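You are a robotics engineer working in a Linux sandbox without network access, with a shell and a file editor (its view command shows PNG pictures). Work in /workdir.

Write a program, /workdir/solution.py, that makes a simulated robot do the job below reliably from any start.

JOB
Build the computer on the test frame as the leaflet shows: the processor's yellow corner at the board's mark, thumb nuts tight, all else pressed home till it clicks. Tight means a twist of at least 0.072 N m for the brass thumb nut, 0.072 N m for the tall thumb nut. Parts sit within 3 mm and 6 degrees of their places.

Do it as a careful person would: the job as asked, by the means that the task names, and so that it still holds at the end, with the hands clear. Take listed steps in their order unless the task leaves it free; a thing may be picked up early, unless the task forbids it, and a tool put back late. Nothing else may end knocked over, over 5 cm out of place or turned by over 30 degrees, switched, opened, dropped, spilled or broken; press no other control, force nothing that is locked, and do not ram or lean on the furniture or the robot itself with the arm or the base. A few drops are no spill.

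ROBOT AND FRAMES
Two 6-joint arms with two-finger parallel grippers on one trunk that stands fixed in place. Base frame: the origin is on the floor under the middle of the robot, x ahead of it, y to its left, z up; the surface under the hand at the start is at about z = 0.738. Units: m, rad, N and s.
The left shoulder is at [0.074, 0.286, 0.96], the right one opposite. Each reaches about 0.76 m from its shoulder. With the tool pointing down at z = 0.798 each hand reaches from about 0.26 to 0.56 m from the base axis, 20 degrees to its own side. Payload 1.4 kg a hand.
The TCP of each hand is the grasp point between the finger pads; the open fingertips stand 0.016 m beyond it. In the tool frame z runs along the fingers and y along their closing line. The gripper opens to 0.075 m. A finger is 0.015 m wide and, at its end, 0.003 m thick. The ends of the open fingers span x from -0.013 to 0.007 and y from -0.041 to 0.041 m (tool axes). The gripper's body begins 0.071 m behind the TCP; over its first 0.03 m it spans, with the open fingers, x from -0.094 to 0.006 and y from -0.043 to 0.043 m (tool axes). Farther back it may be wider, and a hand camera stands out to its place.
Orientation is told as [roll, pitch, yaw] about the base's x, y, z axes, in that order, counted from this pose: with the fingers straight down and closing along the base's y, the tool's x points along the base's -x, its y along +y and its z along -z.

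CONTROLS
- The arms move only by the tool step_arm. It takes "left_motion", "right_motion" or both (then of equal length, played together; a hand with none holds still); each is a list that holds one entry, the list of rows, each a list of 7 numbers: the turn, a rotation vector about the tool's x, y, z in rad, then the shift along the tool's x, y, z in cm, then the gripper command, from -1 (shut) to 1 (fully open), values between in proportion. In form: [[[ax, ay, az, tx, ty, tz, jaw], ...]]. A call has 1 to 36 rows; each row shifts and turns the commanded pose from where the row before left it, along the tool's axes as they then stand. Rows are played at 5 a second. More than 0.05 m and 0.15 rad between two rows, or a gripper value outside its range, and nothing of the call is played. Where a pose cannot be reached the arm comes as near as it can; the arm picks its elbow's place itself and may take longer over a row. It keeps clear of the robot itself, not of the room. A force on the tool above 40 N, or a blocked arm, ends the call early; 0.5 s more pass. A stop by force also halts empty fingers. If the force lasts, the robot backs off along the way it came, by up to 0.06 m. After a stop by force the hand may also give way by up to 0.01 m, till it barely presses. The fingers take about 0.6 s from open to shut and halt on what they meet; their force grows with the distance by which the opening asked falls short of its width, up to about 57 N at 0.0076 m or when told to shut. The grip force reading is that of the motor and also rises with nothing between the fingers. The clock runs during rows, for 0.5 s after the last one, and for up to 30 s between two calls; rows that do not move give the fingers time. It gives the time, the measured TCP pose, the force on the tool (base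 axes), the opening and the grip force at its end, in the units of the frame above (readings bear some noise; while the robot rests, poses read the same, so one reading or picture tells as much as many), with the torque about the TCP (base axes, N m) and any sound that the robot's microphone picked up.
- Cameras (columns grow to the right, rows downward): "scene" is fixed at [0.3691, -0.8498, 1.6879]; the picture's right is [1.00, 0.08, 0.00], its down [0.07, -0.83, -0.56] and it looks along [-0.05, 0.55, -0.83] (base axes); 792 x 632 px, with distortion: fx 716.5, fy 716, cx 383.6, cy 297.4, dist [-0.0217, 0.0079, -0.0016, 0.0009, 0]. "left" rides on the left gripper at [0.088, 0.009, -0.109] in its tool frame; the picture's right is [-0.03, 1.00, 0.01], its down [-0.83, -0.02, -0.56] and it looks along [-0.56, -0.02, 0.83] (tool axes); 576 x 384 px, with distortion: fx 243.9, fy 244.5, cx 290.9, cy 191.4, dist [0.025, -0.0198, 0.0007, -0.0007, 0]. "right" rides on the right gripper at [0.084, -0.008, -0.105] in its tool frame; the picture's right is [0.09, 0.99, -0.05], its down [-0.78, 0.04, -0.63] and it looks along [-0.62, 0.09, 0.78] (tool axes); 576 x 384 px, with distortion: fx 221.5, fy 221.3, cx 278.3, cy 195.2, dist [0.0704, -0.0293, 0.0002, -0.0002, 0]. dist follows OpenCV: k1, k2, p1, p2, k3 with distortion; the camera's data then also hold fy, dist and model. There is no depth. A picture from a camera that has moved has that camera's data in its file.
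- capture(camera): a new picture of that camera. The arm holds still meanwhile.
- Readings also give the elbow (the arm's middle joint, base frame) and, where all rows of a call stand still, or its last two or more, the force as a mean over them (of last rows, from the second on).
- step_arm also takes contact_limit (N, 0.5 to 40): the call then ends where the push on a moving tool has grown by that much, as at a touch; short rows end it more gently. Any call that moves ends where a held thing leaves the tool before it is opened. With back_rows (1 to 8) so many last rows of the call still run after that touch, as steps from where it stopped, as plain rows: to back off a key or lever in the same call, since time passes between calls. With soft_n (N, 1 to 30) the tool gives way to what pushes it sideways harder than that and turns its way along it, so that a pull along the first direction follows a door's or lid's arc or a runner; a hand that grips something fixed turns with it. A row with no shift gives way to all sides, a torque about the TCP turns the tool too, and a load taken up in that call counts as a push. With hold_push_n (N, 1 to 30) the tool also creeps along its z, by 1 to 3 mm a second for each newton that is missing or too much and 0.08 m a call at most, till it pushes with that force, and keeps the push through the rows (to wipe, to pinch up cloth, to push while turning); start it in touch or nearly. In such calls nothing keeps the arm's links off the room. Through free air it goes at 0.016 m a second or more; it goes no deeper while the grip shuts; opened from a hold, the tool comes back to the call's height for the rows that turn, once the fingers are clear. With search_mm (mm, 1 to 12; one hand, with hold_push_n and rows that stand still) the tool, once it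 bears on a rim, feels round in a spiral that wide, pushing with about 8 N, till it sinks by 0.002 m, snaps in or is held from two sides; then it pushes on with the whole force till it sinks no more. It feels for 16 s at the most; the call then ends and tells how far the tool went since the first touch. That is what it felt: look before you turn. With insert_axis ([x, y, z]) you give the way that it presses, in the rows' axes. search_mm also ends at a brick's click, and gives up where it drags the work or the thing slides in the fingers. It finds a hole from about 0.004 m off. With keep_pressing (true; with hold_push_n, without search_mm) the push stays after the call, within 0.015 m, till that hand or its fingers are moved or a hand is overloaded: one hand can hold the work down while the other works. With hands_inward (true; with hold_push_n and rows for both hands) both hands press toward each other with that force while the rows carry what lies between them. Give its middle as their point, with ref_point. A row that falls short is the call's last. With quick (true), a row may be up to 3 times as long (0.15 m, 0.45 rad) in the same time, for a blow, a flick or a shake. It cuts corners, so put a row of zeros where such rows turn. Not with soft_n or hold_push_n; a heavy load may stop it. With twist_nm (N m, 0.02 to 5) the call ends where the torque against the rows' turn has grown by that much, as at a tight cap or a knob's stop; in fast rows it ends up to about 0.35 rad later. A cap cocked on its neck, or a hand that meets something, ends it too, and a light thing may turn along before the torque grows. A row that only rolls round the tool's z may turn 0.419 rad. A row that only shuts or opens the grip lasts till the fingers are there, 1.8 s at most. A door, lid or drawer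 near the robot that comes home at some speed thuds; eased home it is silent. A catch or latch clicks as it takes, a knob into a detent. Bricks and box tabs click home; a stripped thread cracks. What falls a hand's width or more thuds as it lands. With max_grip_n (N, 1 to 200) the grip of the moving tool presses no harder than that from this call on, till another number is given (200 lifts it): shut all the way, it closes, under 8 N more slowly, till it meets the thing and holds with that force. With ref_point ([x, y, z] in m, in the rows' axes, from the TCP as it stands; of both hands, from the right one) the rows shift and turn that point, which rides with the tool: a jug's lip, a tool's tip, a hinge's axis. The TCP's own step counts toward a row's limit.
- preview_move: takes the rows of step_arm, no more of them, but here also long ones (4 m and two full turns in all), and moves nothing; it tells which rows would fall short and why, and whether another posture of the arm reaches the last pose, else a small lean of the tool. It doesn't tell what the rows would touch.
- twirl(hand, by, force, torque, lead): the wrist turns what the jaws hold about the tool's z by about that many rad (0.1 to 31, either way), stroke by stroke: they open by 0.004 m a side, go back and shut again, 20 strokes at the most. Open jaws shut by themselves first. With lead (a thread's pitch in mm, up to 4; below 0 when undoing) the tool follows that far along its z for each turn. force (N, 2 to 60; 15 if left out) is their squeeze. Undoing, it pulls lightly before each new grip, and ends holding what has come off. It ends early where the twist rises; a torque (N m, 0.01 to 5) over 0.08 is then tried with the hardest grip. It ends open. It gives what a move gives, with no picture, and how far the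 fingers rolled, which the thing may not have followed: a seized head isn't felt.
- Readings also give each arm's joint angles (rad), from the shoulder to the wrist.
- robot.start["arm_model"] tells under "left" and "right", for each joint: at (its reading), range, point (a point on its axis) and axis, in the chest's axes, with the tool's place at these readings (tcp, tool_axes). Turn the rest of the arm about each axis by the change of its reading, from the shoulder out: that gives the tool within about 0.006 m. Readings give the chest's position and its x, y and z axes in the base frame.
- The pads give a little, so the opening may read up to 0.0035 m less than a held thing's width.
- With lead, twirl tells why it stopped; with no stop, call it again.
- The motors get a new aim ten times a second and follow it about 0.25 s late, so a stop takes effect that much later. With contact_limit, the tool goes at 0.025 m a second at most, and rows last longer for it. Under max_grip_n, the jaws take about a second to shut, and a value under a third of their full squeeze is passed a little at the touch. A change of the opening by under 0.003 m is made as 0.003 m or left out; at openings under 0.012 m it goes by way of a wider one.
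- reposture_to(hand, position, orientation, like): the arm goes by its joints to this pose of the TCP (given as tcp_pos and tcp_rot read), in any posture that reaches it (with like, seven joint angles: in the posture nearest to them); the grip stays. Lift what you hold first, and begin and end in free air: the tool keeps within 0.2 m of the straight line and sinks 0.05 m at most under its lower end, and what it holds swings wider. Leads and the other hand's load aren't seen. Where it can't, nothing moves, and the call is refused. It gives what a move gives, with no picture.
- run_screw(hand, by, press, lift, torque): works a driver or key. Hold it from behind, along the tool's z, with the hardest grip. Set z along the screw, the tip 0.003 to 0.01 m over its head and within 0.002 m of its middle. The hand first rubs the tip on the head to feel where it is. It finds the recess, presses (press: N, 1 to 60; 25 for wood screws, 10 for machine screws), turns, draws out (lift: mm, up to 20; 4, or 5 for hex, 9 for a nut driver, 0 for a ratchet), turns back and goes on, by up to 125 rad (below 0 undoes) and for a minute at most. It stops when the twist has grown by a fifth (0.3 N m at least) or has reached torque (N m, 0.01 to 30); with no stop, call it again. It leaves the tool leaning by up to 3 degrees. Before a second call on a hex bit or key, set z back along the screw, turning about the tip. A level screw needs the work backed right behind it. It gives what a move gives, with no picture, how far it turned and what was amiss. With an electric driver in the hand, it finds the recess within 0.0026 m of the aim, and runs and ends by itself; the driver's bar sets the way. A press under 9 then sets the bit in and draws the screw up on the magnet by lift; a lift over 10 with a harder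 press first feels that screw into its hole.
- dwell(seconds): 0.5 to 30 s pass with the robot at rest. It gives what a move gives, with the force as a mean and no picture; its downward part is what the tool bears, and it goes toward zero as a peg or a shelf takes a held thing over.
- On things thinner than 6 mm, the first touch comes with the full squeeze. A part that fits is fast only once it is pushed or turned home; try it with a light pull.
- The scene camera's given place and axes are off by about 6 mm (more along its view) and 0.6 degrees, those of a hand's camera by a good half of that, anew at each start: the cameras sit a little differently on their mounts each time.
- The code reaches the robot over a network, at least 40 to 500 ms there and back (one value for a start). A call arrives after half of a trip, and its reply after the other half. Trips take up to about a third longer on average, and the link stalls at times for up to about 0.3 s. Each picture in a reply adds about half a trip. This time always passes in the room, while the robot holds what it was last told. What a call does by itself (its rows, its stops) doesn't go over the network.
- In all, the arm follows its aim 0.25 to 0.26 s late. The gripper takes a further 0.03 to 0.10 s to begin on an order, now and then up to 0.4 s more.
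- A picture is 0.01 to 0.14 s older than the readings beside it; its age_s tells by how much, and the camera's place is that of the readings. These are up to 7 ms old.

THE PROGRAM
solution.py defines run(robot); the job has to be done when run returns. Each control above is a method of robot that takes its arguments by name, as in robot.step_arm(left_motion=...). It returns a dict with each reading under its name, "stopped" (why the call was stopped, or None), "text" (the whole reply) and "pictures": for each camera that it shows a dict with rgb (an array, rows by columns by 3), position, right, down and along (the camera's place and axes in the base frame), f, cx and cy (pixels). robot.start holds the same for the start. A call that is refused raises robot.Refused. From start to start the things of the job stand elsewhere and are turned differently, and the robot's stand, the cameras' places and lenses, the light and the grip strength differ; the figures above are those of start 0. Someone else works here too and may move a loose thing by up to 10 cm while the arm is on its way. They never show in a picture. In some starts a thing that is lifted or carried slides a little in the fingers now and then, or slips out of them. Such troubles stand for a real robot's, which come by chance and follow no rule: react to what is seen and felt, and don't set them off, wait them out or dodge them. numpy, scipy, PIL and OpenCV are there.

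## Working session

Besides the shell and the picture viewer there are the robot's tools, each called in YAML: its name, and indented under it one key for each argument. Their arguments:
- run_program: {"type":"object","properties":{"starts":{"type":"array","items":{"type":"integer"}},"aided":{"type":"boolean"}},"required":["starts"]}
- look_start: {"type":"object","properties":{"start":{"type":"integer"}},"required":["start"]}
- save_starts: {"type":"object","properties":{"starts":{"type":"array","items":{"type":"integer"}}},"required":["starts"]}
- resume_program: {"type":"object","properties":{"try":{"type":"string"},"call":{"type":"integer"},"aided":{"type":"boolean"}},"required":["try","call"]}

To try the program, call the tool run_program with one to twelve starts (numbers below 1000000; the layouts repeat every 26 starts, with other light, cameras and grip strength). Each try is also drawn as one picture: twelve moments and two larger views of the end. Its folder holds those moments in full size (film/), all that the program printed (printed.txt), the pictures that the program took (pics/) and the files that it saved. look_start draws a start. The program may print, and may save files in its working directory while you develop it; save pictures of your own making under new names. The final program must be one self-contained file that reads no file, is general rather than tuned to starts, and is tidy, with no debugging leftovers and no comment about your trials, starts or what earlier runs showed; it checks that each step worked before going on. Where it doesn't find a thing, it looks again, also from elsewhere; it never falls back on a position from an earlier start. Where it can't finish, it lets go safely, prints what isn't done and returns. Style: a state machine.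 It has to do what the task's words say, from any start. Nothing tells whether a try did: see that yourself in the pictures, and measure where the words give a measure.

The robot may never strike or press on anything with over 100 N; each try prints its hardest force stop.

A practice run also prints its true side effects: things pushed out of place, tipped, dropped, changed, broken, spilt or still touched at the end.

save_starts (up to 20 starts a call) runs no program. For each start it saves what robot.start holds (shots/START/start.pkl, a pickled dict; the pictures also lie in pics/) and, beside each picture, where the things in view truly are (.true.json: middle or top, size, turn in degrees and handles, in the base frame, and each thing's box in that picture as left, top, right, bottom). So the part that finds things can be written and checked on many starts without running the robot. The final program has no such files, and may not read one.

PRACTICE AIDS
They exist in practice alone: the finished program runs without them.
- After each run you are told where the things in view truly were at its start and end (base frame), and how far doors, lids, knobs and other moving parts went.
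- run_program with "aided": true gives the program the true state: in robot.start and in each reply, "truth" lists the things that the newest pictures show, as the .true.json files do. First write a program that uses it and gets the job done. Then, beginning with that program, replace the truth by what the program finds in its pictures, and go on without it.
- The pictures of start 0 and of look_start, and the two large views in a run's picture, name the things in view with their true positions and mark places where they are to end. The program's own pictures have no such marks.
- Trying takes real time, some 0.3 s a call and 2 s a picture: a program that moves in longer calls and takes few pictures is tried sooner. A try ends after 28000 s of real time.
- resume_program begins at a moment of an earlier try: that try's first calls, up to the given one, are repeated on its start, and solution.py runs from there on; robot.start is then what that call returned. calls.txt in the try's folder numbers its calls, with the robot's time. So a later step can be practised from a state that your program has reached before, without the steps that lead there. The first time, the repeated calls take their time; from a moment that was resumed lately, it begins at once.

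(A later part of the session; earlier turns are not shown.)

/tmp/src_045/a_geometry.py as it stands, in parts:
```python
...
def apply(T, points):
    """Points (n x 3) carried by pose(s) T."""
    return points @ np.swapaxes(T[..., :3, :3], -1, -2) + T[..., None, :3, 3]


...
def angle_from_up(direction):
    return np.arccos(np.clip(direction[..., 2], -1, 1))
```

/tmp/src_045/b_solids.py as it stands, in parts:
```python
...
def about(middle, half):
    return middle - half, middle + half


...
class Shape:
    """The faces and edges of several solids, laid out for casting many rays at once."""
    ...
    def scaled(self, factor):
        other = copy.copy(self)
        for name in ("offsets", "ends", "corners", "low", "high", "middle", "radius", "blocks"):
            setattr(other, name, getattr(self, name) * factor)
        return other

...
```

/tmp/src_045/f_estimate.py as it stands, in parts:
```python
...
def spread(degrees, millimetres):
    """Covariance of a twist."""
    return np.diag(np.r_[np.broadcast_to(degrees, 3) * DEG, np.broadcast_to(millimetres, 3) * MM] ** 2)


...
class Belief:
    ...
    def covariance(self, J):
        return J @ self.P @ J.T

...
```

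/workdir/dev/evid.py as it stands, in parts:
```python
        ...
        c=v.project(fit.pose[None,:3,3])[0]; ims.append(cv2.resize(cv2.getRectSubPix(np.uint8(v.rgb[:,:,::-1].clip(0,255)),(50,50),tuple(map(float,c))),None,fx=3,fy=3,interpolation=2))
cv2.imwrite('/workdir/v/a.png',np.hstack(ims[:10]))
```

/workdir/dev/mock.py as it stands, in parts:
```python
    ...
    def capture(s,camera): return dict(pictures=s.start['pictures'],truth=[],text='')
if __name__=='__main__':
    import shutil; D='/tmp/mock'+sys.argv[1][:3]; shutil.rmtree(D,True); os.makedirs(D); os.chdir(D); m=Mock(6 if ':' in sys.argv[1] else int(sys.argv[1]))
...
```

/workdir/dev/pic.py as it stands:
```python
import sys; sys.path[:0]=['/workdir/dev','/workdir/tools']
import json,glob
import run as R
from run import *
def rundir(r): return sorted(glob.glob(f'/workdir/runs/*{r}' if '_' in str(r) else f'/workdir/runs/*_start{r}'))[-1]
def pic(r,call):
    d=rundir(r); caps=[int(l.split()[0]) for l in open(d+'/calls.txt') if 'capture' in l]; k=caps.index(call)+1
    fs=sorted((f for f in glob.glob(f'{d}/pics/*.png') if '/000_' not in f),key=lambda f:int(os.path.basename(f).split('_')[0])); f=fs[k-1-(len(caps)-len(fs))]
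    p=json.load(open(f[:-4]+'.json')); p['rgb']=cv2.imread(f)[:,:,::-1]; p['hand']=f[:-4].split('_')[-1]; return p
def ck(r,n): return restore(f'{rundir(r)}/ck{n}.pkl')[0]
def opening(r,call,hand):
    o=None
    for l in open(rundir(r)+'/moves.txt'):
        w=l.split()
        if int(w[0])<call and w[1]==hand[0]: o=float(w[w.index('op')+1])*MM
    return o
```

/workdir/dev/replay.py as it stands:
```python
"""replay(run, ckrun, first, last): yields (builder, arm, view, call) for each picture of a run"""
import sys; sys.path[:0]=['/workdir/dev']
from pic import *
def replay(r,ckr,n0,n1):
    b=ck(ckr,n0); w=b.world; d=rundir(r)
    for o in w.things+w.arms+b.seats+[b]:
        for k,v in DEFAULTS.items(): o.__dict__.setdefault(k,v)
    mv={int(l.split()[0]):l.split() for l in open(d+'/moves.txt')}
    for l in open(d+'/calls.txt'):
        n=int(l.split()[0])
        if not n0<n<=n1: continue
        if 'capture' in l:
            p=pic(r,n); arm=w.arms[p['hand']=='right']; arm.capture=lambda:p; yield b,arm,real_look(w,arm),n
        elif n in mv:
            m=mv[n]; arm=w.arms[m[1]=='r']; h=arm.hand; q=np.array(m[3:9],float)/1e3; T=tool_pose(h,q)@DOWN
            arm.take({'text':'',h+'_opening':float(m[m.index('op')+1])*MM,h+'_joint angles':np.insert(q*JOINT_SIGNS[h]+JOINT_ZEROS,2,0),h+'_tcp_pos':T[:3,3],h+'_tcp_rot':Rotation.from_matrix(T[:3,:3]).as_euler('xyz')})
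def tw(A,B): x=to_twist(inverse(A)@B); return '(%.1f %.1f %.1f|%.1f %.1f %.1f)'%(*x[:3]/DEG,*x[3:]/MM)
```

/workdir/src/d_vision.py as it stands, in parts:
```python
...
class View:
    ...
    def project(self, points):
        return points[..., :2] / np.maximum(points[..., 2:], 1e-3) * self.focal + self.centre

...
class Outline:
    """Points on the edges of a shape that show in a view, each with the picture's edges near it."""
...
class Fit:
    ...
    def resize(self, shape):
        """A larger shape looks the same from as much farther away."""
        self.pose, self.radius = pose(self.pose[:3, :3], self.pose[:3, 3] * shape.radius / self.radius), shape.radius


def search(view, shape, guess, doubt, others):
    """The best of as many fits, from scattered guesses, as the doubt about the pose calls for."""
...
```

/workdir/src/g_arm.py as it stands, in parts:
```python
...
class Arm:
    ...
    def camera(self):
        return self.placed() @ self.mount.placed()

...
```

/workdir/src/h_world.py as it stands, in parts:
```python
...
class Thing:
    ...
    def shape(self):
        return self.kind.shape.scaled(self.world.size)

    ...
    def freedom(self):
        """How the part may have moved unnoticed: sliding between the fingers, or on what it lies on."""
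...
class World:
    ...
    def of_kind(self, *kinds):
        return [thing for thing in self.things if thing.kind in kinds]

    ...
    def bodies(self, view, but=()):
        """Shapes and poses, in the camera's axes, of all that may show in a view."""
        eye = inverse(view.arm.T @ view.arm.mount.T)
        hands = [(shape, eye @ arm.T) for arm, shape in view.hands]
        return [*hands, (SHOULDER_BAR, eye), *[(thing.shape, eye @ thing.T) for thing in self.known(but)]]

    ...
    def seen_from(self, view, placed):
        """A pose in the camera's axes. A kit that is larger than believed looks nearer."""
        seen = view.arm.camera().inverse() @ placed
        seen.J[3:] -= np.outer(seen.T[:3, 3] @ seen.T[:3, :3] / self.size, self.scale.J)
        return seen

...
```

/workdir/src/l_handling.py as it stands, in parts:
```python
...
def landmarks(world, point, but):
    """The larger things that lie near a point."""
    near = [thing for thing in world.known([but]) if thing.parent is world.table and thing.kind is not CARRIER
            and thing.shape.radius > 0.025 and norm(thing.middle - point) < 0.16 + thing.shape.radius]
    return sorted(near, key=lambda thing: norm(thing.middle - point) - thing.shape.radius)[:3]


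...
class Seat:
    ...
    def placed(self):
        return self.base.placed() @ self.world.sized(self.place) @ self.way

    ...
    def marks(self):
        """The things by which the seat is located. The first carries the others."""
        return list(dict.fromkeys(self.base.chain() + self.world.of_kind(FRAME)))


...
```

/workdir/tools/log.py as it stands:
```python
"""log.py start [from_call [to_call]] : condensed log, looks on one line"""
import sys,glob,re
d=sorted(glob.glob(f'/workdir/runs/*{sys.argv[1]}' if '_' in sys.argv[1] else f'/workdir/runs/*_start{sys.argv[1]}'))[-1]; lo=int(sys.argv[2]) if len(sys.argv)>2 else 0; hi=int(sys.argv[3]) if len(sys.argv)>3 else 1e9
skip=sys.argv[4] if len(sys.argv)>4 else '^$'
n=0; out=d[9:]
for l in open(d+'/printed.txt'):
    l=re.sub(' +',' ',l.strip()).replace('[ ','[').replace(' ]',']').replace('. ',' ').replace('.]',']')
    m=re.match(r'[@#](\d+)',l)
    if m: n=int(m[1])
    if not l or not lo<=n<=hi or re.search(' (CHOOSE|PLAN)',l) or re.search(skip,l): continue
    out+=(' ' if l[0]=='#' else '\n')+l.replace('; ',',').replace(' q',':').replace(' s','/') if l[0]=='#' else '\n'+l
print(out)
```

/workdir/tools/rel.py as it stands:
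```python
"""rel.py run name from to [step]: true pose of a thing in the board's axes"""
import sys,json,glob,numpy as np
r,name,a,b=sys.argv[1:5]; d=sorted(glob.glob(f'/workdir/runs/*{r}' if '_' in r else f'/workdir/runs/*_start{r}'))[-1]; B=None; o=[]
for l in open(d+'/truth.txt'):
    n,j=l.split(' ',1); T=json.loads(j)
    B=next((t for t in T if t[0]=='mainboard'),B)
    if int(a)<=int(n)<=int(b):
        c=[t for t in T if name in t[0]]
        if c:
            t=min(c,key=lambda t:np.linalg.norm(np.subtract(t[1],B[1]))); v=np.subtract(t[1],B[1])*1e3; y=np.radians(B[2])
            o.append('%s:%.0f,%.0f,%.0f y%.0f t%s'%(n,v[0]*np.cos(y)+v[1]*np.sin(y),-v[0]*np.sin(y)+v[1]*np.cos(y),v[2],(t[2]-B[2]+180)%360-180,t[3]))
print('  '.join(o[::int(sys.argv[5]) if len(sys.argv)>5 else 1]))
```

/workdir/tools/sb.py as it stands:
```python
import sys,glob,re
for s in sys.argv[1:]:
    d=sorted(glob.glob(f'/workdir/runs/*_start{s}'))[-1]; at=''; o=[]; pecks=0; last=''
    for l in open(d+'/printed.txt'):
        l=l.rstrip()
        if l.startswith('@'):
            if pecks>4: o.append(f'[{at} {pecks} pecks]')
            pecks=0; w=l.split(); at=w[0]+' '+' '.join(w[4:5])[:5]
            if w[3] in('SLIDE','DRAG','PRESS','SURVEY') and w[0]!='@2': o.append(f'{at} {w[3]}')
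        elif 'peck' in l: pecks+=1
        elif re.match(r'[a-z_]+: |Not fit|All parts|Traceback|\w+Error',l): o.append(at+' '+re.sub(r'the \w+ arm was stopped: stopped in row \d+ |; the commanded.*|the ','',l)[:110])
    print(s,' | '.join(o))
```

run_program:
  starts: [313,319,321,322,324,325]
  aided: true

```text
start 313: the program ran to its end; ended at 703 s after 412 calls; force stops 0; side effects: the hand isn't clear of tc drive; picture: runs/056_start313/film.png
truly, at the start (base frame, m): test frame middle [0.504, 0.085, 0.763], turned -34.0 degrees; mainboard middle [0.606, 0.316, 0.76], turned -6.0 degrees; processor middle [0.381, -0.108, 0.758], turned -103.0 degrees; heat sink middle [0.46, -0.146, 0.762], turned -130.0 degrees; brass thumb nut middle [0.425, 0.3, 0.751], turned -93.0 degrees; brass thumb nut middle [0.479, -0.238, 0.751], turned -34.0 degrees; brass thumb nut middle [0.383, 0.327, 0.751], turned -49.0 degrees; brass thumb nut middle [0.459, 0.424, 0.751], turned -127.0 degrees; storage module middle [0.338, -0.246, 0.752], turned 56.0 degrees; tall thumb nut middle [0.345, -0.19, 0.751], turned -116.0 degrees; tall thumb nut middle [0.466, 0.331, 0.751], turned 175.0 degrees; cooling fan middle [0.415, -0.383, 0.752], turned -30.0 degrees; fan guard middle [0.614, -0.306, 0.75], turned -39.0 degrees; memory module middle [0.626, -0.129, 0.764], turned 71.0 degrees; memory module middle [0.655, -0.139, 0.764], turned 71.0 degrees; network card middle [0.726, -0.249, 0.75], turned -7.0 degrees
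truly, at the end (base frame, m): test frame middle [0.503, 0.085, 0.763], turned -34.0 degrees; mainboard middle [0.502, 0.085, 0.784], turned -34.0 degrees; processor middle [0.505, 0.097, 0.776], turned -34.0 degrees; heat sink middle [0.46, -0.146, 0.762], turned -130.0 degrees; brass thumb nut middle [0.425, 0.3, 0.751], turned -93.0 degrees; brass thumb nut middle [0.479, -0.238, 0.751], turned -34.0 degrees; brass thumb nut middle [0.383, 0.327, 0.751], turned -49.0 degrees; brass thumb nut middle [0.459, 0.424, 0.751], turned -127.0 degrees; storage module middle [0.563, 0.062, 0.779], turned 147.0 degrees; tall thumb nut middle [0.345, -0.19, 0.751], turned -116.0 degrees; tall thumb nut middle [0.466, 0.331, 0.751], turned 175.0 degrees; cooling fan middle [0.415, -0.383, 0.752], turned -30.0 degrees; fan guard middle [0.614, -0.306, 0.75], turned -39.0 degrees; memory module middle [0.626, -0.129, 0.764], turned 71.0 degrees; memory module middle [0.655, -0.139, 0.764], turned 71.0 degrees; network card middle [0.726, -0.249, 0.75], turned -7.0 degrees

start 319: the program ran to its end; ended at 932 s after 627 calls; force stops 0; side effects: none; picture: runs/056_start319/film.png
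truly, at the start (base frame, m): test frame middle [0.527, 0.138, 0.767], turned 166.0 degrees; mainboard middle [0.577, 0.402, 0.764], turned -178.0 degrees; processor middle [0.385, 0.021, 0.763], turned -111.0 degrees; heat sink middle [0.503, -0.107, 0.766], turned -85.0 degrees; brass thumb nut middle [0.416, 0.244, 0.756], turned -77.0 degrees; brass thumb nut middle [0.486, 0.286, 0.756], turned 110.0 degrees; brass thumb nut middle [0.35, -0.166, 0.756], turned -20.0 degrees; brass thumb nut middle [0.467, 0.33, 0.756], turned 51.0 degrees; storage module middle [0.398, 0.168, 0.757], turned 176.0 degrees; tall thumb nut middle [0.46, 0.407, 0.755], turned 44.0 degrees; tall thumb nut middle [0.501, -0.347, 0.755], turned -45.0 degrees; cooling fan middle [0.756, -0.242, 0.757], turned 29.0 degrees; fan guard middle [0.365, -0.261, 0.754], turned 36.0 degrees; memory module middle [0.639, -0.164, 0.769], turned 101.0 degrees; memory module middle [0.67, -0.158, 0.769], turned 101.0 degrees; network card middle [0.599, -0.338, 0.754], turned 21.0 degrees
truly, at the end (base frame, m): test frame middle [0.52, 0.127, 0.767], turned 153.0 degrees; mainboard middle [0.52, 0.127, 0.789], turned 153.0 degrees; heat sink middle [0.52, 0.115, 0.799], turned -27.0 degrees; brass thumb nut middle [0.35, -0.166, 0.756], turned -20.0 degrees; storage module middle [0.456, 0.143, 0.783], turned 153.0 degrees; tall thumb nut middle [0.46, 0.407, 0.755], turned 44.0 degrees; tall thumb nut middle [0.501, -0.347, 0.755], turned -45.0 degrees; cooling fan middle [0.52, 0.115, 0.818], turned 63.0 degrees; fan guard middle [0.52, 0.115, 0.825], turned 63.0 degrees; memory module middle [0.535, 0.157, 0.792], turned 153.0 degrees; memory module middle [0.546, 0.177, 0.792],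 turned 153.0 degrees; network card middle [0.58, 0.094, 0.798], turned 153.0 degrees; yellow boot stick middle [0.553, 0.192, 0.799], turned 153.0 degrees

start 321: the program ran to its end; ended at 653 s after 408 calls; force stops 0; side effects: none; picture: runs/056_start321/film.png
truly, at the start (base frame, m): test frame middle [0.56, -0.034, 0.751], turned 162.0 degrees; mainboard middle [0.633, 0.217, 0.749], turned 174.0 degrees; processor middle [0.541, -0.552, 0.746], turned 75.0 degrees; heat sink middle [0.397, -0.347, 0.751], turned -128.0 degrees; brass thumb nut middle [0.319, -0.398, 0.74], turned -92.0 degrees; brass thumb nut middle [0.465, 0.138, 0.74], turned -169.0 degrees; brass thumb nut middle [0.427, 0.203, 0.74], turned 49.0 degrees; brass thumb nut middle [0.48, 0.233, 0.74], turned -111.0 degrees; storage module middle [0.416, -0.464, 0.74], turned -104.0 degrees; tall thumb nut middle [0.335, -0.493, 0.739], turned -171.0 degrees; tall thumb nut middle [0.383, -0.016, 0.739], turned 52.0 degrees; cooling fan middle [0.387, -0.192, 0.74], turned -31.0 degrees; fan guard middle [0.69, -0.408, 0.738], turned 77.0 degrees; memory module middle [0.58, -0.3, 0.753], turned -116.0 degrees; memory module middle [0.609, -0.314, 0.753], turned 64.0 degrees; network card middle [0.338, -0.252, 0.738], turned 154.0 degrees
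truly, at the end (base frame, m): test frame middle [0.56, -0.034, 0.751], turned 162.0 degrees; mainboard middle [0.559, -0.034, 0.774], turned 162.0 degrees; processor middle [0.561, -0.045, 0.766], turned 162.0 degrees; heat sink middle [0.559, -0.048, 0.786], turned 162.0 degrees; brass thumb nut middle [0.319, -0.398, 0.74], turned -92.0 degrees; brass thumb nut middle [0.465, 0.138, 0.74], turned -169.0 degrees; brass thumb nut middle [0.427, 0.203, 0.74], turned 49.0 degrees; brass thumb nut middle [0.48, 0.233, 0.74], turned -111.0 degrees; storage module middle [0.491, -0.028, 0.767], turned -19.0 degrees; tall thumb nut middle [0.335, -0.493, 0.739], turned -171.0 degrees; tall thumb nut middle [0.383, -0.016, 0.739], turned 52.0 degrees; cooling fan middle [0.387, -0.192, 0.74], turned -31.0 degrees; fan guard middle [0.69, -0.408, 0.738], turned 77.0 degrees; memory module middle [0.58, -0.3, 0.753], turned -116.0 degrees; memory module middle [0.609, -0.314, 0.753], turned 64.0 degrees; network card middle [0.338, -0.252, 0.738], turned 154.0 degrees

start 322: the program ran to its end; ended at 988 s after 630 calls; force stops 0; side effects: none; picture: runs/056_start322/film.png
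truly, at the start (base frame, m): test frame middle [0.472, 0.342, 0.762], turned 45.0 degrees; mainboard middle [0.506, 0.641, 0.76], turned -138.0 degrees; processor middle [0.414, 0.04, 0.758], turned 82.0 degrees; heat sink middle [0.509, 0.095, 0.762], turned -73.0 degrees; brass thumb nut middle [0.314, 0.278, 0.751], turned 69.0 degrees; brass thumb nut middle [0.425, -0.05, 0.751], turned -158.0 degrees; brass thumb nut middle [0.308, 0.511, 0.751], turned -122.0 degrees; brass thumb nut middle [0.218, 0.567, 0.751], turned 43.0 degrees; storage module middle [0.477, -0.145, 0.752], turned -82.0 degrees; tall thumb nut middle [0.341, 0.541, 0.751], turned -166.0 degrees; tall thumb nut middle [0.531, -0.05, 0.751], turned -64.0 degrees; cooling fan middle [0.583, -0.157, 0.752], turned 0.0 degrees; fan guard middle [0.648, -0.031, 0.75], turned 47.0 degrees; memory module middle [0.617, 0.141, 0.764], turned 104.0 degrees; memory module middle [0.647, 0.148, 0.764], turned 104.0 degrees; network card middle [0.381, 0.131, 0.75], turned 166.0 degrees
truly, at the end (base frame, m): test frame middle [0.472, 0.342, 0.762], turned 45.0 degrees; mainboard middle [0.472, 0.342, 0.785], turned 45.0 degrees; heat sink middle [0.46, 0.347, 0.795], turned 45.0 degrees; brass thumb nut middle [0.314, 0.278, 0.751], turned 69.0 degrees; brass thumb nut middle [0.425, -0.05, 0.751], turned -158.0 degrees; brass thumb nut middle [0.308, 0.511, 0.751], turned -122.0 degrees; brass thumb nut middle [0.218, 0.567, 0.751], turned 43.0 degrees; storage module middle [0.507, 0.398, 0.778], turned -135.0 degrees; tall thumb nut middle [0.341, 0.541, 0.751], turned -166.0 degrees; tall thumb nut middle [0.531, -0.05, 0.751], turned -64.0 degrees; cooling fan middle [0.46, 0.347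, 0.814], turned -135.0 degrees; fan guard middle [0.46, 0.347, 0.821], turned 135.0 degrees; memory module middle [0.496, 0.318, 0.788], turned 45.0 degrees; memory module middle [0.512, 0.301, 0.788], turned 45.0 degrees; network card middle [0.421, 0.295, 0.794], turned 45.0 degrees; yellow boot stick middle [0.524, 0.289, 0.795], turned 44.0 degrees

start 324: the program ran to its end; ended at 1501 s after 1177 calls; force stops 0; side effects: none; picture: runs/056_start324/film.png
truly, at the start (base frame, m): test frame middle [0.558, -0.025, 0.767], turned -71.0 degrees; mainboard middle [0.61, 0.262, 0.764], turned 70.0 degrees; processor middle [0.449, -0.245, 0.763], turned -120.0 degrees; heat sink middle [0.541, -0.234, 0.766], turned -79.0 degrees; brass thumb nut middle [0.398, 0.174, 0.756], turned 160.0 degrees; brass thumb nut middle [0.388, 0.243, 0.756], turned 157.0 degrees; brass thumb nut middle [0.375, -0.273, 0.756], turned -178.0 degrees; brass thumb nut middle [0.391, 0.334, 0.756], turned -103.0 degrees; storage module middle [0.665, -0.454, 0.757], turned -95.0 degrees; tall thumb nut middle [0.445, 0.244, 0.756], turned -178.0 degrees; tall thumb nut middle [0.348, -0.437, 0.755], turned -176.0 degrees; cooling fan middle [0.574, -0.374, 0.757], turned -157.0 degrees; fan guard middle [0.685, -0.352, 0.754], turned 3.0 degrees; memory module middle [0.695, -0.182, 0.769], turned 104.0 degrees; memory module middle [0.725, -0.175, 0.769], turned 104.0 degrees; network card middle [0.441, -0.443, 0.754], turned -30.0 degrees
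truly, at the end (base frame, m): test frame middle [0.558, -0.025, 0.767], turned -71.0 degrees; mainboard middle [0.557, -0.025, 0.788], turned -71.0 degrees; heat sink middle [0.567, -0.016, 0.799], turned -70.0 degrees; brass thumb nut middle [0.375, -0.273, 0.756], turned -178.0 degrees; brass thumb nut middle [0.391, 0.334, 0.756], turned -103.0 degrees; storage module middle [0.592, -0.079, 0.782], turned -71.0 degrees; tall thumb nut middle [0.445, 0.244, 0.756], turned -178.0 degrees; tall thumb nut middle [0.348, -0.437, 0.755], turned -176.0 degrees; cooling fan middle [0.567, -0.016, 0.817], turned -160.0 degrees; fan guard middle [0.567, -0.016, 0.824], turned 20.0 degrees; memory module middle [0.526, -0.036, 0.792], turned -71.0 degrees; memory module middle [0.505, -0.043, 0.792], turned -71.0 degrees; network card middle [0.537, 0.04, 0.798], turned -71.0 degrees; yellow boot stick middle [0.49, -0.048, 0.798], turned -70.0 degrees; chip carrier middle [0.449, -0.245, 0.755], turned -120.0 degrees

start 325: the program ran to its end; ended at 1098 s after 727 calls; force stops 0; side effects: none; picture: runs/056_start325/film.png
truly, at the start (base frame, m): test frame middle [0.535, 0.157, 0.763], turned -116.0 degrees; mainboard middle [0.594, 0.402, 0.761], turned 152.0 degrees; processor middle [0.316, -0.051, 0.758], turned -104.0 degrees; heat sink middle [0.424, -0.024, 0.763], turned -99.0 degrees; brass thumb nut middle [0.393, 0.282, 0.752], turned 73.0 degrees; brass thumb nut middle [0.344, -0.299, 0.752], turned 106.0 degrees; brass thumb nut middle [0.42, 0.393, 0.752], turned 175.0 degrees; brass thumb nut middle [0.285, -0.202, 0.752], turned -97.0 degrees; storage module middle [0.459, 0.421, 0.753], turned -125.0 degrees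; tall thumb nut middle [0.33, -0.193, 0.752], turned 49.0 degrees; tall thumb nut middle [0.353, 0.207, 0.752], turned -138.0 degrees; cooling fan middle [0.43, -0.271, 0.753], turned -27.0 degrees; fan guard middle [0.675, -0.149, 0.751], turned 101.0 degrees; memory module middle [0.582, -0.096, 0.765], turned 87.0 degrees; memory module middle [0.613, -0.097, 0.765], turned 87.0 degrees; network card middle [0.341, 0.025, 0.751], turned 167.0 degrees
truly, at the end (base frame, m): test frame middle [0.535, 0.157, 0.763], turned -116.0 degrees; mainboard middle [0.534, 0.157, 0.786], turned -116.0 degrees; heat sink middle [0.547, 0.156, 0.796], turned -116.0 degrees; brass thumb nut middle [0.393, 0.282, 0.752], turned 73.0 degrees; brass thumb nut middle [0.344, -0.299, 0.752], turned 106.0 degrees; brass thumb nut middle [0.42, 0.393, 0.752], turned 175.0 degrees; brass thumb nut middle [0.285, -0.202, 0.752], turned -97.0 degrees; storage module middle [0.52, 0.092, 0.779], turned -115.0 degrees; tall thumb nut middle [0.33, -0.193, 0.752], turned 49.0 degrees; tall thumb nut middle [0.353, 0.207, 0.752], turned -138.0 degrees; cooling fan middle [0.547, 0.156, 0.815], turned -116.0 degrees; fan guard middle [0.547, 0.156, 0.822], turned 154.0 degrees; memory module middle [0.503, 0.172, 0.789], turned -116.0 degrees; memory module middle [0.483, 0.182, 0.789], turned -116.0 degrees; network card middle [0.567, 0.219, 0.795], turned -115.0 degrees; yellow boot stick middle [0.467, 0.189, 0.796], turned 64.0 degrees
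```

```bash
cd /workdir; python tools/sb.py 313 319 321 322 324 325
```

```text
313 @190 stora check: storage module does not sit on its seat | @204 stora take: storage module lies otherwise than was thought | @244 stora check: storage module does not sit on its seat | @259 stora take: storage module is out of this grasp's reach | @263 stora take: storage module lies otherwise than was thought | @304 stora PRESS | @321 stora check: storage module does not sit on its seat | @338 stora SURVEY | @400 stora DRAG
319 @95 proce take: processor lies otherwise than was thought | @193 cooli DRAG | @323 slott SLIDE | [@358 memor 9 pecks] | @511 mainb SLIDE | @605 slott SLIDE | @624 slott All parts are fitted.
321 @193 heat check: heat sink does not sit on its seat | @232 heat check: heat sink does not sit on its seat | @271 heat check: heat sink does not sit on its seat | @309 heat check: heat sink does not sit on its seat | @322 heat take: heat sink does not sit in fingers as it should | @361 heat check: heat sink does not sit on its seat | @399 heat check: heat sink does not sit on its seat
322 @124 stora take: (right hand): held thing left tool | @424 slott SLIDE | @627 netwo All parts are fitted.
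324 [@118 mainb 5 pecks] | @341 slott SLIDE | @437 memor insert: memory module does not go into its seat | [@437 memor 28 pecks] | @640 memor insert: memory module does not go into its seat | [@640 memor 28 pecks] | [@888 memor 12 pecks] | @982 memor PRESS | @1154 slott SLIDE | @1174 slott All parts are fitted.
325 @109 proce insert: processor does not go into its seat | [@109 proce 28 pecks] | [@209 proce 5 pecks] | @444 fan PRESS | @542 slott SLIDE | @612 memor PRESS | @723 netwo All parts are fitted.
```

```bash
cd /workdir && python tools/log.py 313 148 262 | cut -c1-200 | head -44; python tools/rel.py 313 "storage module" 165 330 3
```

```text
runs/056_start313 #149 l mainb:69/22,test:77/25,proce:70/1
sits [-20.9 -0.1 3.8 -0.1 -0.5 1.5]
@149 t271 real345 TAKE storage module 3.7 R50[0,0,10]= #151 r heat:52/12,cooli:73/3,stora:66/18 #156 r/tora:64/7 #161 r/tora:56/8 #169 r/tora:53/14 #171 r/tora:53/48
held [1.6 -0.9 0] cinf
@171 t294 real360 INSERT storage module #175 r mainb:55/34,test:76/22,stora:60/64 #177 r mainb:63/20,test:73/24,stora:59/123 #180 r mainb:57/7,test:62/11,stora:50/1
peck 0.0 0.0 [-13.9 -20 -1.5 -0.2 -1.6 -0.5]
press 9.0 [1.2 -0.6 2.6] [1.5, 0.4, 11.1]
press 15.0 [1.5 -0.9 5.7] [-2.9, -4.1, 17.8]
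press 20.0 [1 -2.2 6.6] [0.5, -1.4, 21.0]
press 21.2 [1.5 -2.4 7.1] [3.0, 1.3, 21.5]
@190 t325 real398 CHECK storage module #191 r mainb:56/84,test:79/23,stora:49/14
sits [-99.5 11.1 -19.4 -0.5 -1.3 -0.4] #194 l mainb:63/30,test:72/5,stora:61/256
sits [-6 140.5 -17.6 4.1 1.3 -0.8] #196 l mainb:64/9,test:71/8,stora:63/36
sits [-55.7 309.5 -123.4 7 -3.8 -3]
check: the storage module does not sit on its seat
@196 t342 real409 RECOVER storage module #200 l mainb:70/8
@200 t347 real412 FIND storage module
found [566 87 777] up [-0.2 0 1] w0.27 cinf
@204 t356 real419 TAKE storage module 5.5 R50[0,0,10]= #207 r mainb:62/14,slott -,stora:53/60
take: the storage module lies otherwise than was thought
@207 t368 real426 TAKE storage module 5.4 R50[0,0,10]= #209 r mainb:63/62,slott -,stora:58/78 #211 r/tora:51/257 #216 r/tora:55/153 #223 r/tora:63/19 #225 r/tora:54/2
held [-0.7 -0.6 3.7] cinf
@225 t387 real449 INSERT storage module #227 r mainb:62/103,test:74/102,stora:62/11 #230 r mainb:62/30,test:72/22,stora:61/9 #233 r mainb:55/25,test:61/40,stora:55/12
peck 0.0 0.0 [5.9 -4.9 -0.6 0 2 -0.4]
press 9.0 [-0.3 0 1.4] [-1.3, -0.7, 11.1]
press 15.0 [-0.5 -0.9 2.8] [0.3, -0.8, 15.4]
press 20.0 [-1.6 -2.8 2.5] [2.3, 1.1, 19.8]
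press 21.0 [-1 -3.5 2.6] [1.4, 1.1, 20.6]
@244 t410 real481 CHECK storage module #245 r mainb:61/55,test:79/23,stora:54/13
sits [3.4 -9.2 83.5 3.2 -0.7 1.7] #249 l mainb:67/35,test:74/16,stora:61/231
sits [-40.6 -194.3 9.9 -1.9 -0.9 0.7] #251 l mainb:64/3,test:72/22,stora:62/17
sits [-17.4 -303.8 14.7 -2 1.3 0.7]
check: the storage module does not sit on its seat
@251 t427 real492 RECOVER storage module #255 l mainb:74/9
@255 t432 real495 FIND storage module
found [566 84 780] up [0.3 0 1] w0.34 cinf
@259 t441 real501 TAKE storage module 3.8 L40[0,0,10]= #261 l mainb:60/6,slott:70/3,stora:54/9
169:48,-366,-32 y90 t1  177:64,16,1 y-179 t1  194:64,16,-5 y179 t0  202:64,16,-5 y179 t0  209:64,16,-5 y179 t0  223:64,14,-4 y-179 t1  230:65,18,9 y-179 t6  249:63,15,-5 y179 t0  257:63,15,-5 y179 t0  263:63,15,-5 y179 t0  271:63,15,-5 y179 t0  283:63,15,-5 y179 t0  289:65,15,7 y-180 t5  307:64,16,-5 y-180 t0  326:64,16,-5 y-180 t0
```

```bash
cd /workdir && python tools/log.py 321 95 204 | cut -c1-200 | grep -v "^press\|^!!" | head -44; python tools/rel.py 321 "processor" 110 240 5;  python tools/rel.py 321 "heat sink" 180 240 3
```

```text
runs/056_start321 #98 l test:61/7,mainb:60/3
peck -0.0 0.0 [0.9 -4 -0.5 1.6 -0.7 0.4]
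@101 t197 real294 CHECK mainboard #102 l test:73/4,mainb:65/0
sits [2.8 -2.6 2.8 1.4 -1.2 0.7]
@102 t197 real295 TAKE processor 1.6 R40[0,0,1]= #104 r/tora -,proce:68/2 #107 r proce:71/2 #111 r proce:71/3 #114 r proce:69/0 #116 r proce:72/2
held [-0.1 0.1 -1.5] c467
@116 t210 real305 INSERT processor #119 r mainb:67/11,test:71/32,proce:54/4 #121 r mainb:70/22,test:67/8,proce:81/0 #124 r mainb:69/8,test:69/13,proce -
peck 0.0 0.0 [1.8 3 -1.7 -1.2 1.7 3.1] #127 r mainb:70/5,test:69/13,proce -
peck -0.0 0.0 [-12.3 -3 -2.5 -1.4 -1.8 3]
witness 3.5 #131 l mainb:66/2,test:60/0,proce:70/2 #132 r mainb:70/9,test:69/5,proce -
peck 0.0 -0.0 [-9.7 -3.6 1.5 -0.3 -0.5 3.1]
@135 t242 real340 CHECK processor #136 r mainb:65/14,test:71/44,proce:62/2
sits [-21 -5.9 12.6 -0.2 -0.9 2.5] #139 r mainb:63/8,test:79/10,proce:73/6
sits [-55.4 22.6 4.6 -0 -2 1.5]
@139 t250 real345 TAKE storage module 0.3 R20[0,0,10]= #141 r heat:70/11,slott:69/18,stora:74/8 #143 r/tora:72/7 #145 r/tora:74/15 #151 r/tora:73/5 #153 r/tora:74/0
held [1.9 -0.6 0.9] cinf
@153 t265 real355 INSERT storage module #155 r mainb:66/1,test:76/16,stora:67/5 #157 r mainb:58/6,test:76/21,stora:64/5 #160 r mainb:63/8,test:74/37,stora:62/6
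peck 0.0 0.0 [2.4 0.7 -2.7 0 0.3 1]
@170 t284 real377 CHECK storage module
@170 t284 real378 TAKE heat sink 1.2 R40[0,0,22]= #172 r netwo:67/5,slott:65/7,cooli:76/1,heat:72/12 #174 r heat:69/15 #176 r heat:61/19 #180 r heat:64/1 #182 r heat:64/6
held [-0.2 -0.2 0.3] cinf
@182 t297 real387 INSERT heat sink #184 r mainb:61/12,test:53/4,heat:54/25 #186 r mainb:58/26,test -,heat:53/2 #190 r mainb:57/8,test -,heat:48/11
peck 0.0 0.0 [3.1 5 2.7 -0.7 -0.2 2.4]
@193 t314 real408 CHECK heat sink #194 r mainb:60/17,test:61/10,heat:59/12
sits [68.4 -1.1 11.4 1 0.4 0.8] #196 r mainb:67/8,test:81/16,heat:62/22
sits [81.3 12.7 25.5 0.1 1.2 0.9] #198 r mainb:68/4,test:74/8,heat:68/46
sits [80.6 8.6 9.9 -0.8 0.4 1.2]
check: the heat sink does not sit on its seat
@198 t323 real415 RECOVER heat sink #203 r mainb:72/5
@203 t328 real418 FIND heat sink
found [557 -63 789] up [0 0.1 1] w0.34 cinf
111:-142,499,-28 y-87 t0  124:-6,12,-7 y0 t1  139:-4,10,-8 y0 t4  153:-4,10,-8 y0 t4  174:-4,9,-8 y0 t4  186:-4,9,-8 y0 t4  203:-5,10,-8 y0 t4  215:-5,10,-8 y0 t4  229:-5,10,-8 y0 t4
180:58,348,-23 y70 t0  186:-6,12,24 y-1 t0  196:-5,12,12 y0 t4  205:-5,12,12 y0 t4  212:-5,12,12 y0 t4  220:-3,14,38 y-1 t4  229:-4,12,13 y0 t0  237:-4,13,12 y0 t4
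```

```bash
cd /workdir && cat > dev/zoom.py <<'E'
"""zoom.py KIND run:n0:call,call ... : crops round a part, model edges dotted"""
import sys; sys.path[:0]=['/workdir/dev']
from replay import *
def crop(v,S,T,W=520,dots=True,others=()):
    p=v.project(apply(T,S.corners)); c=((p.min(0)+p.max(0))/2).round(); h=int(max(np.ptp(p[:,0])/3,np.ptp(p[:,1])/2)/2+3); k=W/(6*h+1)
    im=cv2.resize(cv2.getRectSubPix(np.uint8(255*(v.rgb[:,:,::-1].clip(0,255)/255)**.6),(6*h+1,4*h+1),tuple(map(float,c))),None,fx=k,fy=k,interpolation=2)
    if dots:
        for x in Outline(v,S,T,others,200).pixels: cv2.circle(im,tuple(((x-c+(3*h+.5,2*h+.5))*k).round().astype(int).tolist()),1,(255,255,0),-1)
    return cv2.resize(im,(W,W*2//3))
def sheet(ims,c=3):
    while len(ims)%c: ims.append(ims[0]*0)
    cv2.imwrite('/workdir/v/a.png',np.vstack([np.hstack(ims[i:i+c]) for i in range(0,len(ims),c)]))
def views(kind,specs):
    for a in specs:
        r,n0,ns=a.split(':'); ns=list(map(int,ns.split(',')))
        for b,arm,v,n in replay(r,r,int(n0),max(ns)):
            w=b.world; t=b.thing if b.thing and b.thing.kind is kind else w.of_kind(kind)[0]
            for m in b.seat.marks() if t.parent is not w.table else landmarks(w,t.middle,t): real_track(w,v,m)
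            prior=w.seen_from(v,t.placed()).T; real_track(w,v,t)
            if n in ns: yield w,t,v,n,prior
if __name__=='__main__':
    ims=[]
    for w,t,v,n,prior in views(getattr(core,sys.argv[1]),sys.argv[2:]):
        f=w.last[0]; print(n,'q%.2f s%.0f'%(f.quality,w.last[1]),tw(prior,f.pose)); ims.append(crop(v,t.shape,f.pose,others=w.bodies(v,[t])))
    sheet(ims)
E
grep -n "^class \|^def \|def __init__" src/d_vision.py; sed -n '/^class Fit/,/^def telling/p' src/d_vision.py | grep -v '^$'
```

```text
7:def colour_features(rgb):
12:class View:
17:    def __init__(self, picture, tint, wood):
94:class Outline:
97:    def __init__(self, view, shape, T, others, reach, limit=450):
202:class Fit:
205:    def __init__(self, view, shape, guess, spread, others=(), reaches=(8, 4, 2)):
226:def search(view, shape, guess, doubt, others):
250:def square_grid(count):
255:def telling_materials(shape):
259:def memberships(view, features, materials):
266:def contrast_weights(labels, counted):
275:def stencils(kind, rest, elevation, radii):
294:def likely_poses(view, camera, kind, size, rests, level, open_pixels, ground):
335:def pixels_around(view, shape, T):
342:def colour_match(view, shape, T, others):
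352:def lookalike_evidence(view, shape, poses, others):
class Fit:
    """Pose of a shape in a view, refined from a guess with a given spread (covariance of its twist)."""
    def __init__(self, view, shape, guess, spread, others=(), reaches=(8, 4, 2)):
        self.pose, self.information, self.quality, self.length = guess, np.zeros((6, 6)), 0.0, 0.0
        self.gradient, self.radius = np.zeros(6), shape.radius
        prior = np.linalg.inv(spread)
        for reach in reaches:
            self.outline = Outline(view, shape, self.pose, others, reach, 450 if reach < 4 else 250)
            if len(self.outline.points) < 6:
                return
            for blur in np.geomspace(0.6 * reach, max(0.2 * reach, 0.6), 5):
                H, g = self.outline.equations(self.pose, blur)
                step = np.linalg.solve(H + prior, g - prior @ to_twist(inverse(guess) @ self.pose))
                self.pose = self.pose @ from_twist(step)
        self.information, self.gradient = H, g - H @ step
        self.quality = self.outline.agreement(self.pose)
        self.length = self.outline.trust.sum() * self.outline.spacing
    def resize(self, shape):
        """A larger shape looks the same from as much farther away."""
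        self.pose, self.radius = pose(self.pose[:3, :3], self.pose[:3, 3] * shape.radius / self.radius), shape.radius
def search(view, shape, guess, doubt, others):
    """The best of as many fits, from scattered guesses, as the doubt about the pose calls for."""
    middle = adjoint(shift(-shape.middle)) @ doubt @ adjoint(shift(-shape.middle)).T
    astray = np.sqrt(np.trace(middle[3:, 3:]) + np.trace(middle[:3, :3]) * shape.radius ** 2 / 3)
    pixels = astray * view.focal[0] / max(norm(apply(guess, shape.middle[None])[0]), 0.05)
    reaches = [reach for reach in (20, 10) if reach < 2.5 * pixels] + [5, 3, 2]
    scatter = np.random.default_rng(0).normal(size=(int(min(pixels, 16)), 6)) @ np.linalg.cholesky(doubt).T
    best = Fit(view, shape, guess, doubt, others, reaches)
    for twist in scatter[2:]:
        if best.quality > 0.6 or not best.length:
            break
        fit = Fit(view, shape, guess @ from_twist(0.8 * twist), doubt, others, reaches)
        best = max(best, fit, key=lambda f: f.quality)
    return best
# ---------------------------------------------------------------------------------------------
# Spotting a part anywhere on the table by the pattern of its colours
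# ---------------------------------------------------------------------------------------------
CELLS, SPAN = 20, 1.25
ELEVATIONS = np.array([24, 31, 40, 50, 62, 78]) * DEG
def square_grid(count):
    line = ((np.arange(count) + 0.5) * 2 / count - 1) * SPAN
    return np.stack(np.meshgrid(line, line), -1).reshape(-1, 2)
def telling_materials(shape):
```

```bash
cd /workdir && sed -i 's/Outline(v,S,T,others,200)/Outline(v,S,T,others,2,150)/' dev/zoom.py && python dev/zoom.py STORAGE 313:149:156,169 313:171:177 313:190:191,194,196
```

```text
156 q0.64 s8 (0.6 -0.2 -0.2|-0.5 1.4 -0.5)
169 q0.57 s380 (-4.9 -0.5 0.4|-1.8 -6.4 -0.8)
177 q0.61 s125 (-4.3 0.9 0.1|-0.2 -1.4 -1.9)
191 q0.49 s14 (-5.5 1.9 -0.8|-0.5 -1.6 1.9)
194 q0.61 s268 (8.8 15.4 5.6|4.4 3.3 -1.1)
196 q0.61 s61 (-2.4 13.5 -10.2|2.4 -5.6 -1.9)
```

View /workdir/v/a.png

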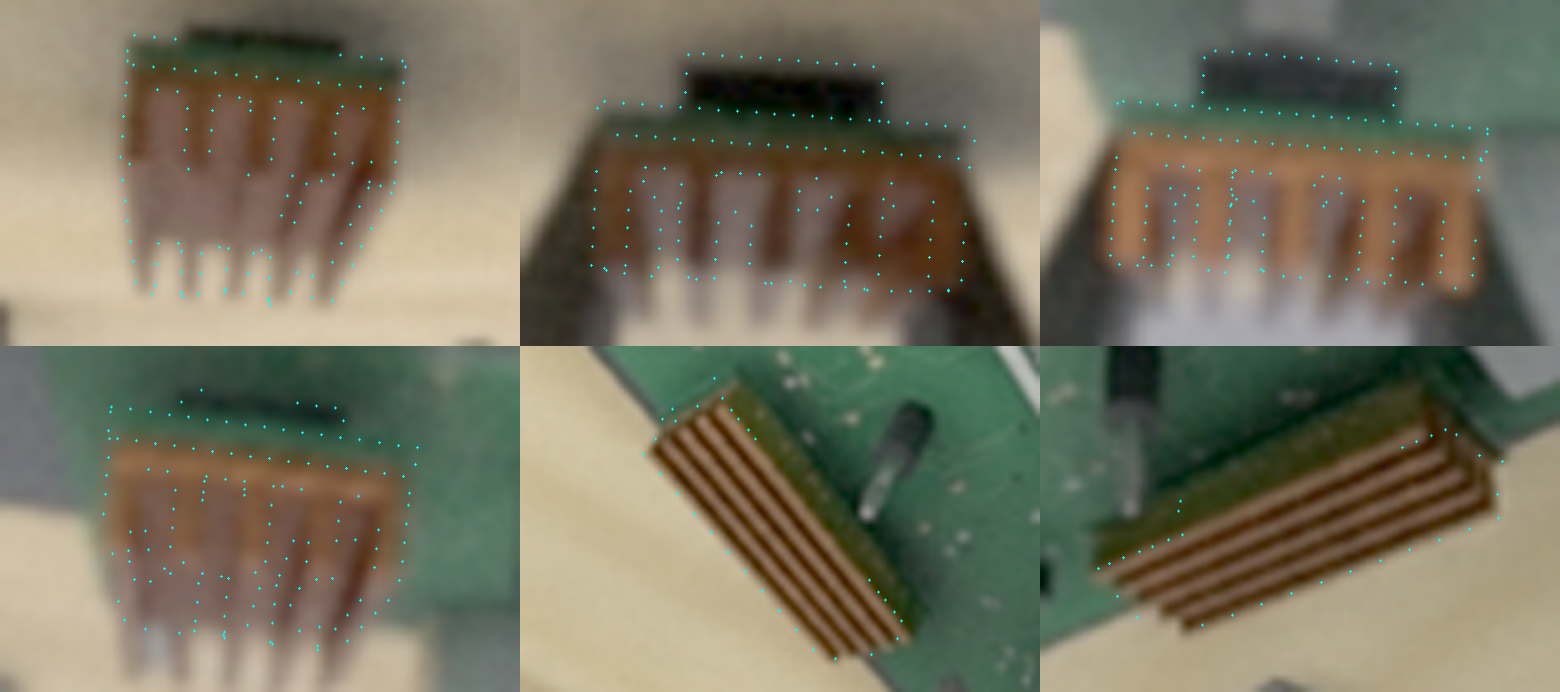

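```bash
cd /workdir && cat > dev/reg.py <<'E'
"""surprises of one kind over all logged TAKE/INSERT/CHECK segments, for model variants"""
import sys,re; sys.path[:0]=['/workdir/dev']
from replay import *
def segments(kind,pat='05[4-9]',states=('TAKE','INSERT','CHECK')):
    for d in sorted(glob.glob(f'/workdir/runs/{pat}*')):
        L=[l.split() for l in open(d+'/printed.txt') if l.startswith('@')]
        for a,b in zip(L,L[1:]):
            if a[3] in states and ' '.join(a[4:]).startswith(kind.name): yield d.split('/')[-1],a[3],int(a[0][1:]),int(b[0][1:])
def collect(kind,**k):
    """(state, view, prior, doubt, others, size, held): first views of each segment"""
    out=[]
    for r,st,n0,n1 in segments(kind,**k):
        for i,(b,arm,v,n) in enumerate(replay(r,r,n0,n1)):
            w=b.world; t=b.thing if b.thing and b.thing.kind is kind else w.of_kind(kind)[0]
            if not t.found: break
            for m in b.seat.marks() if st!='TAKE' else landmarks(w,t.middle,t): real_track(w,v,m)
            s=w.seen_from(v,t.placed()); out.append((st,f'{r[-3:]}:{n}',v,s.T,2*w.belief.covariance(s.J)+spread(.3,.5),w.bodies(v,[t]),w.size,t.freedom()))
            if st!='TAKE' or i==2: break
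    return out
def score(C,shape,show=False):
    R={}
    for st,n,v,T,doubt,others,size,free in C:
        f=search(v,shape.scaled(size),T,doubt+spread(2,2),others)
        if f.length<15: continue
        up=(v.arm.camera().T@f.pose)[:3,2]; R.setdefault(st,[]).append((f.quality,angle_from_up(up)/DEG))
        if show and R[st][-1][1]>4: print(st,n,np.round(R[st][-1],2),end='; ')
    return ' | '.join('%s n%d q%.2f tilt med %.1f p90 %.1f max %.1f'%(k,len(x),np.mean(x,0)[0],*np.percentile(np.array(x)[:,1],(50,90,100))) for k,x in R.items())
E
cat > /tmp/t.py <<'E'
import sys; sys.path[:0]=['/workdir/dev']
from reg import *
C=collect(STORAGE)
def S(h=14.5,mirror=False,block=False,z1=4.8,z2=6.5,z3=8.3,L=28):
    s=[box(6.35, 16.6, (0, z1), "black"), box(11, 30, (z1, z2), "green"), box(11, L, (z2, h if block else z3), "copper")]
    if not block: s+=[box(about(5 * k, 1), L, (z3, h), "copper") for k in range(-2, 3)]
    if mirror: s+=[box(11.02, L-.02, (z2, h-.02), "mirror")] if block else [box((11*a,11.02*a), L, (z2, h), "mirror") for a in(-1,1)]
    return Shape(s)
for k in [{},dict(h=15),dict(h=15,mirror=True),dict(h=15,z1=5,z2=6.6,z3=8.6),dict(h=15,z1=5,z2=6.6,z3=8.6,mirror=True),dict(h=15,block=True),dict(h=15,block=True,mirror=True)]: print(k,'\n   ',score(C,S(**k)))
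E
time python /tmp/t.py
```

```text
{} 
    TAKE n62 q0.64 tilt med 0.9 p90 6.4 max 23.1 | INSERT n16 q0.64 tilt med 1.1 p90 4.5 max 5.9 | CHECK n4 q0.49 tilt med 5.6 p90 5.9 max 5.9
{'h': 15} 
    TAKE n62 q0.64 tilt med 0.9 p90 6.6 max 23.5 | INSERT n16 q0.63 tilt med 1.0 p90 5.5 max 6.0 | CHECK n4 q0.49 tilt med 6.1 p90 6.6 max 6.8
{'h': 15, 'mirror': True} 
    TAKE n62 q0.64 tilt med 0.8 p90 6.5 max 13.2 | INSERT n16 q0.63 tilt med 1.1 p90 5.7 max 6.1 | CHECK n4 q0.51 tilt med 6.2 p90 6.4 max 6.4
{'h': 15, 'z1': 5, 'z2': 6.6, 'z3': 8.6} 
    TAKE n62 q0.64 tilt med 0.9 p90 6.5 max 23.2 | INSERT n16 q0.64 tilt med 1.1 p90 4.8 max 6.0 | CHECK n4 q0.51 tilt med 6.3 p90 16.2 max 20.5
{'h': 15, 'z1': 5, 'z2': 6.6, 'z3': 8.6, 'mirror': True} 
    TAKE n62 q0.64 tilt med 0.8 p90 6.4 max 11.6 | INSERT n16 q0.64 tilt med 1.3 p90 4.0 max 5.9 | CHECK n4 q0.51 tilt med 6.0 p90 6.4 max 6.5
{'h': 15, 'block': True} 
    TAKE n62 q0.66 tilt med 6.1 p90 7.3 max 23.7 | INSERT n16 q0.66 tilt med 3.3 p90 6.9 max 7.4 | CHECK n4 q0.55 tilt med 6.3 p90 16.3 max 20.5
{'h': 15, 'block': True, 'mirror': True} 
    TAKE n62 q0.66 tilt med 6.2 p90 7.2 max 17.3 | INSERT n16 q0.66 tilt med 3.4 p90 6.8 max 7.4 | CHECK n4 q0.55 tilt med 6.1 p90 6.4 max 6.6
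real	1m3.704s
user	1m3.176s
sys	0m0.290s
```

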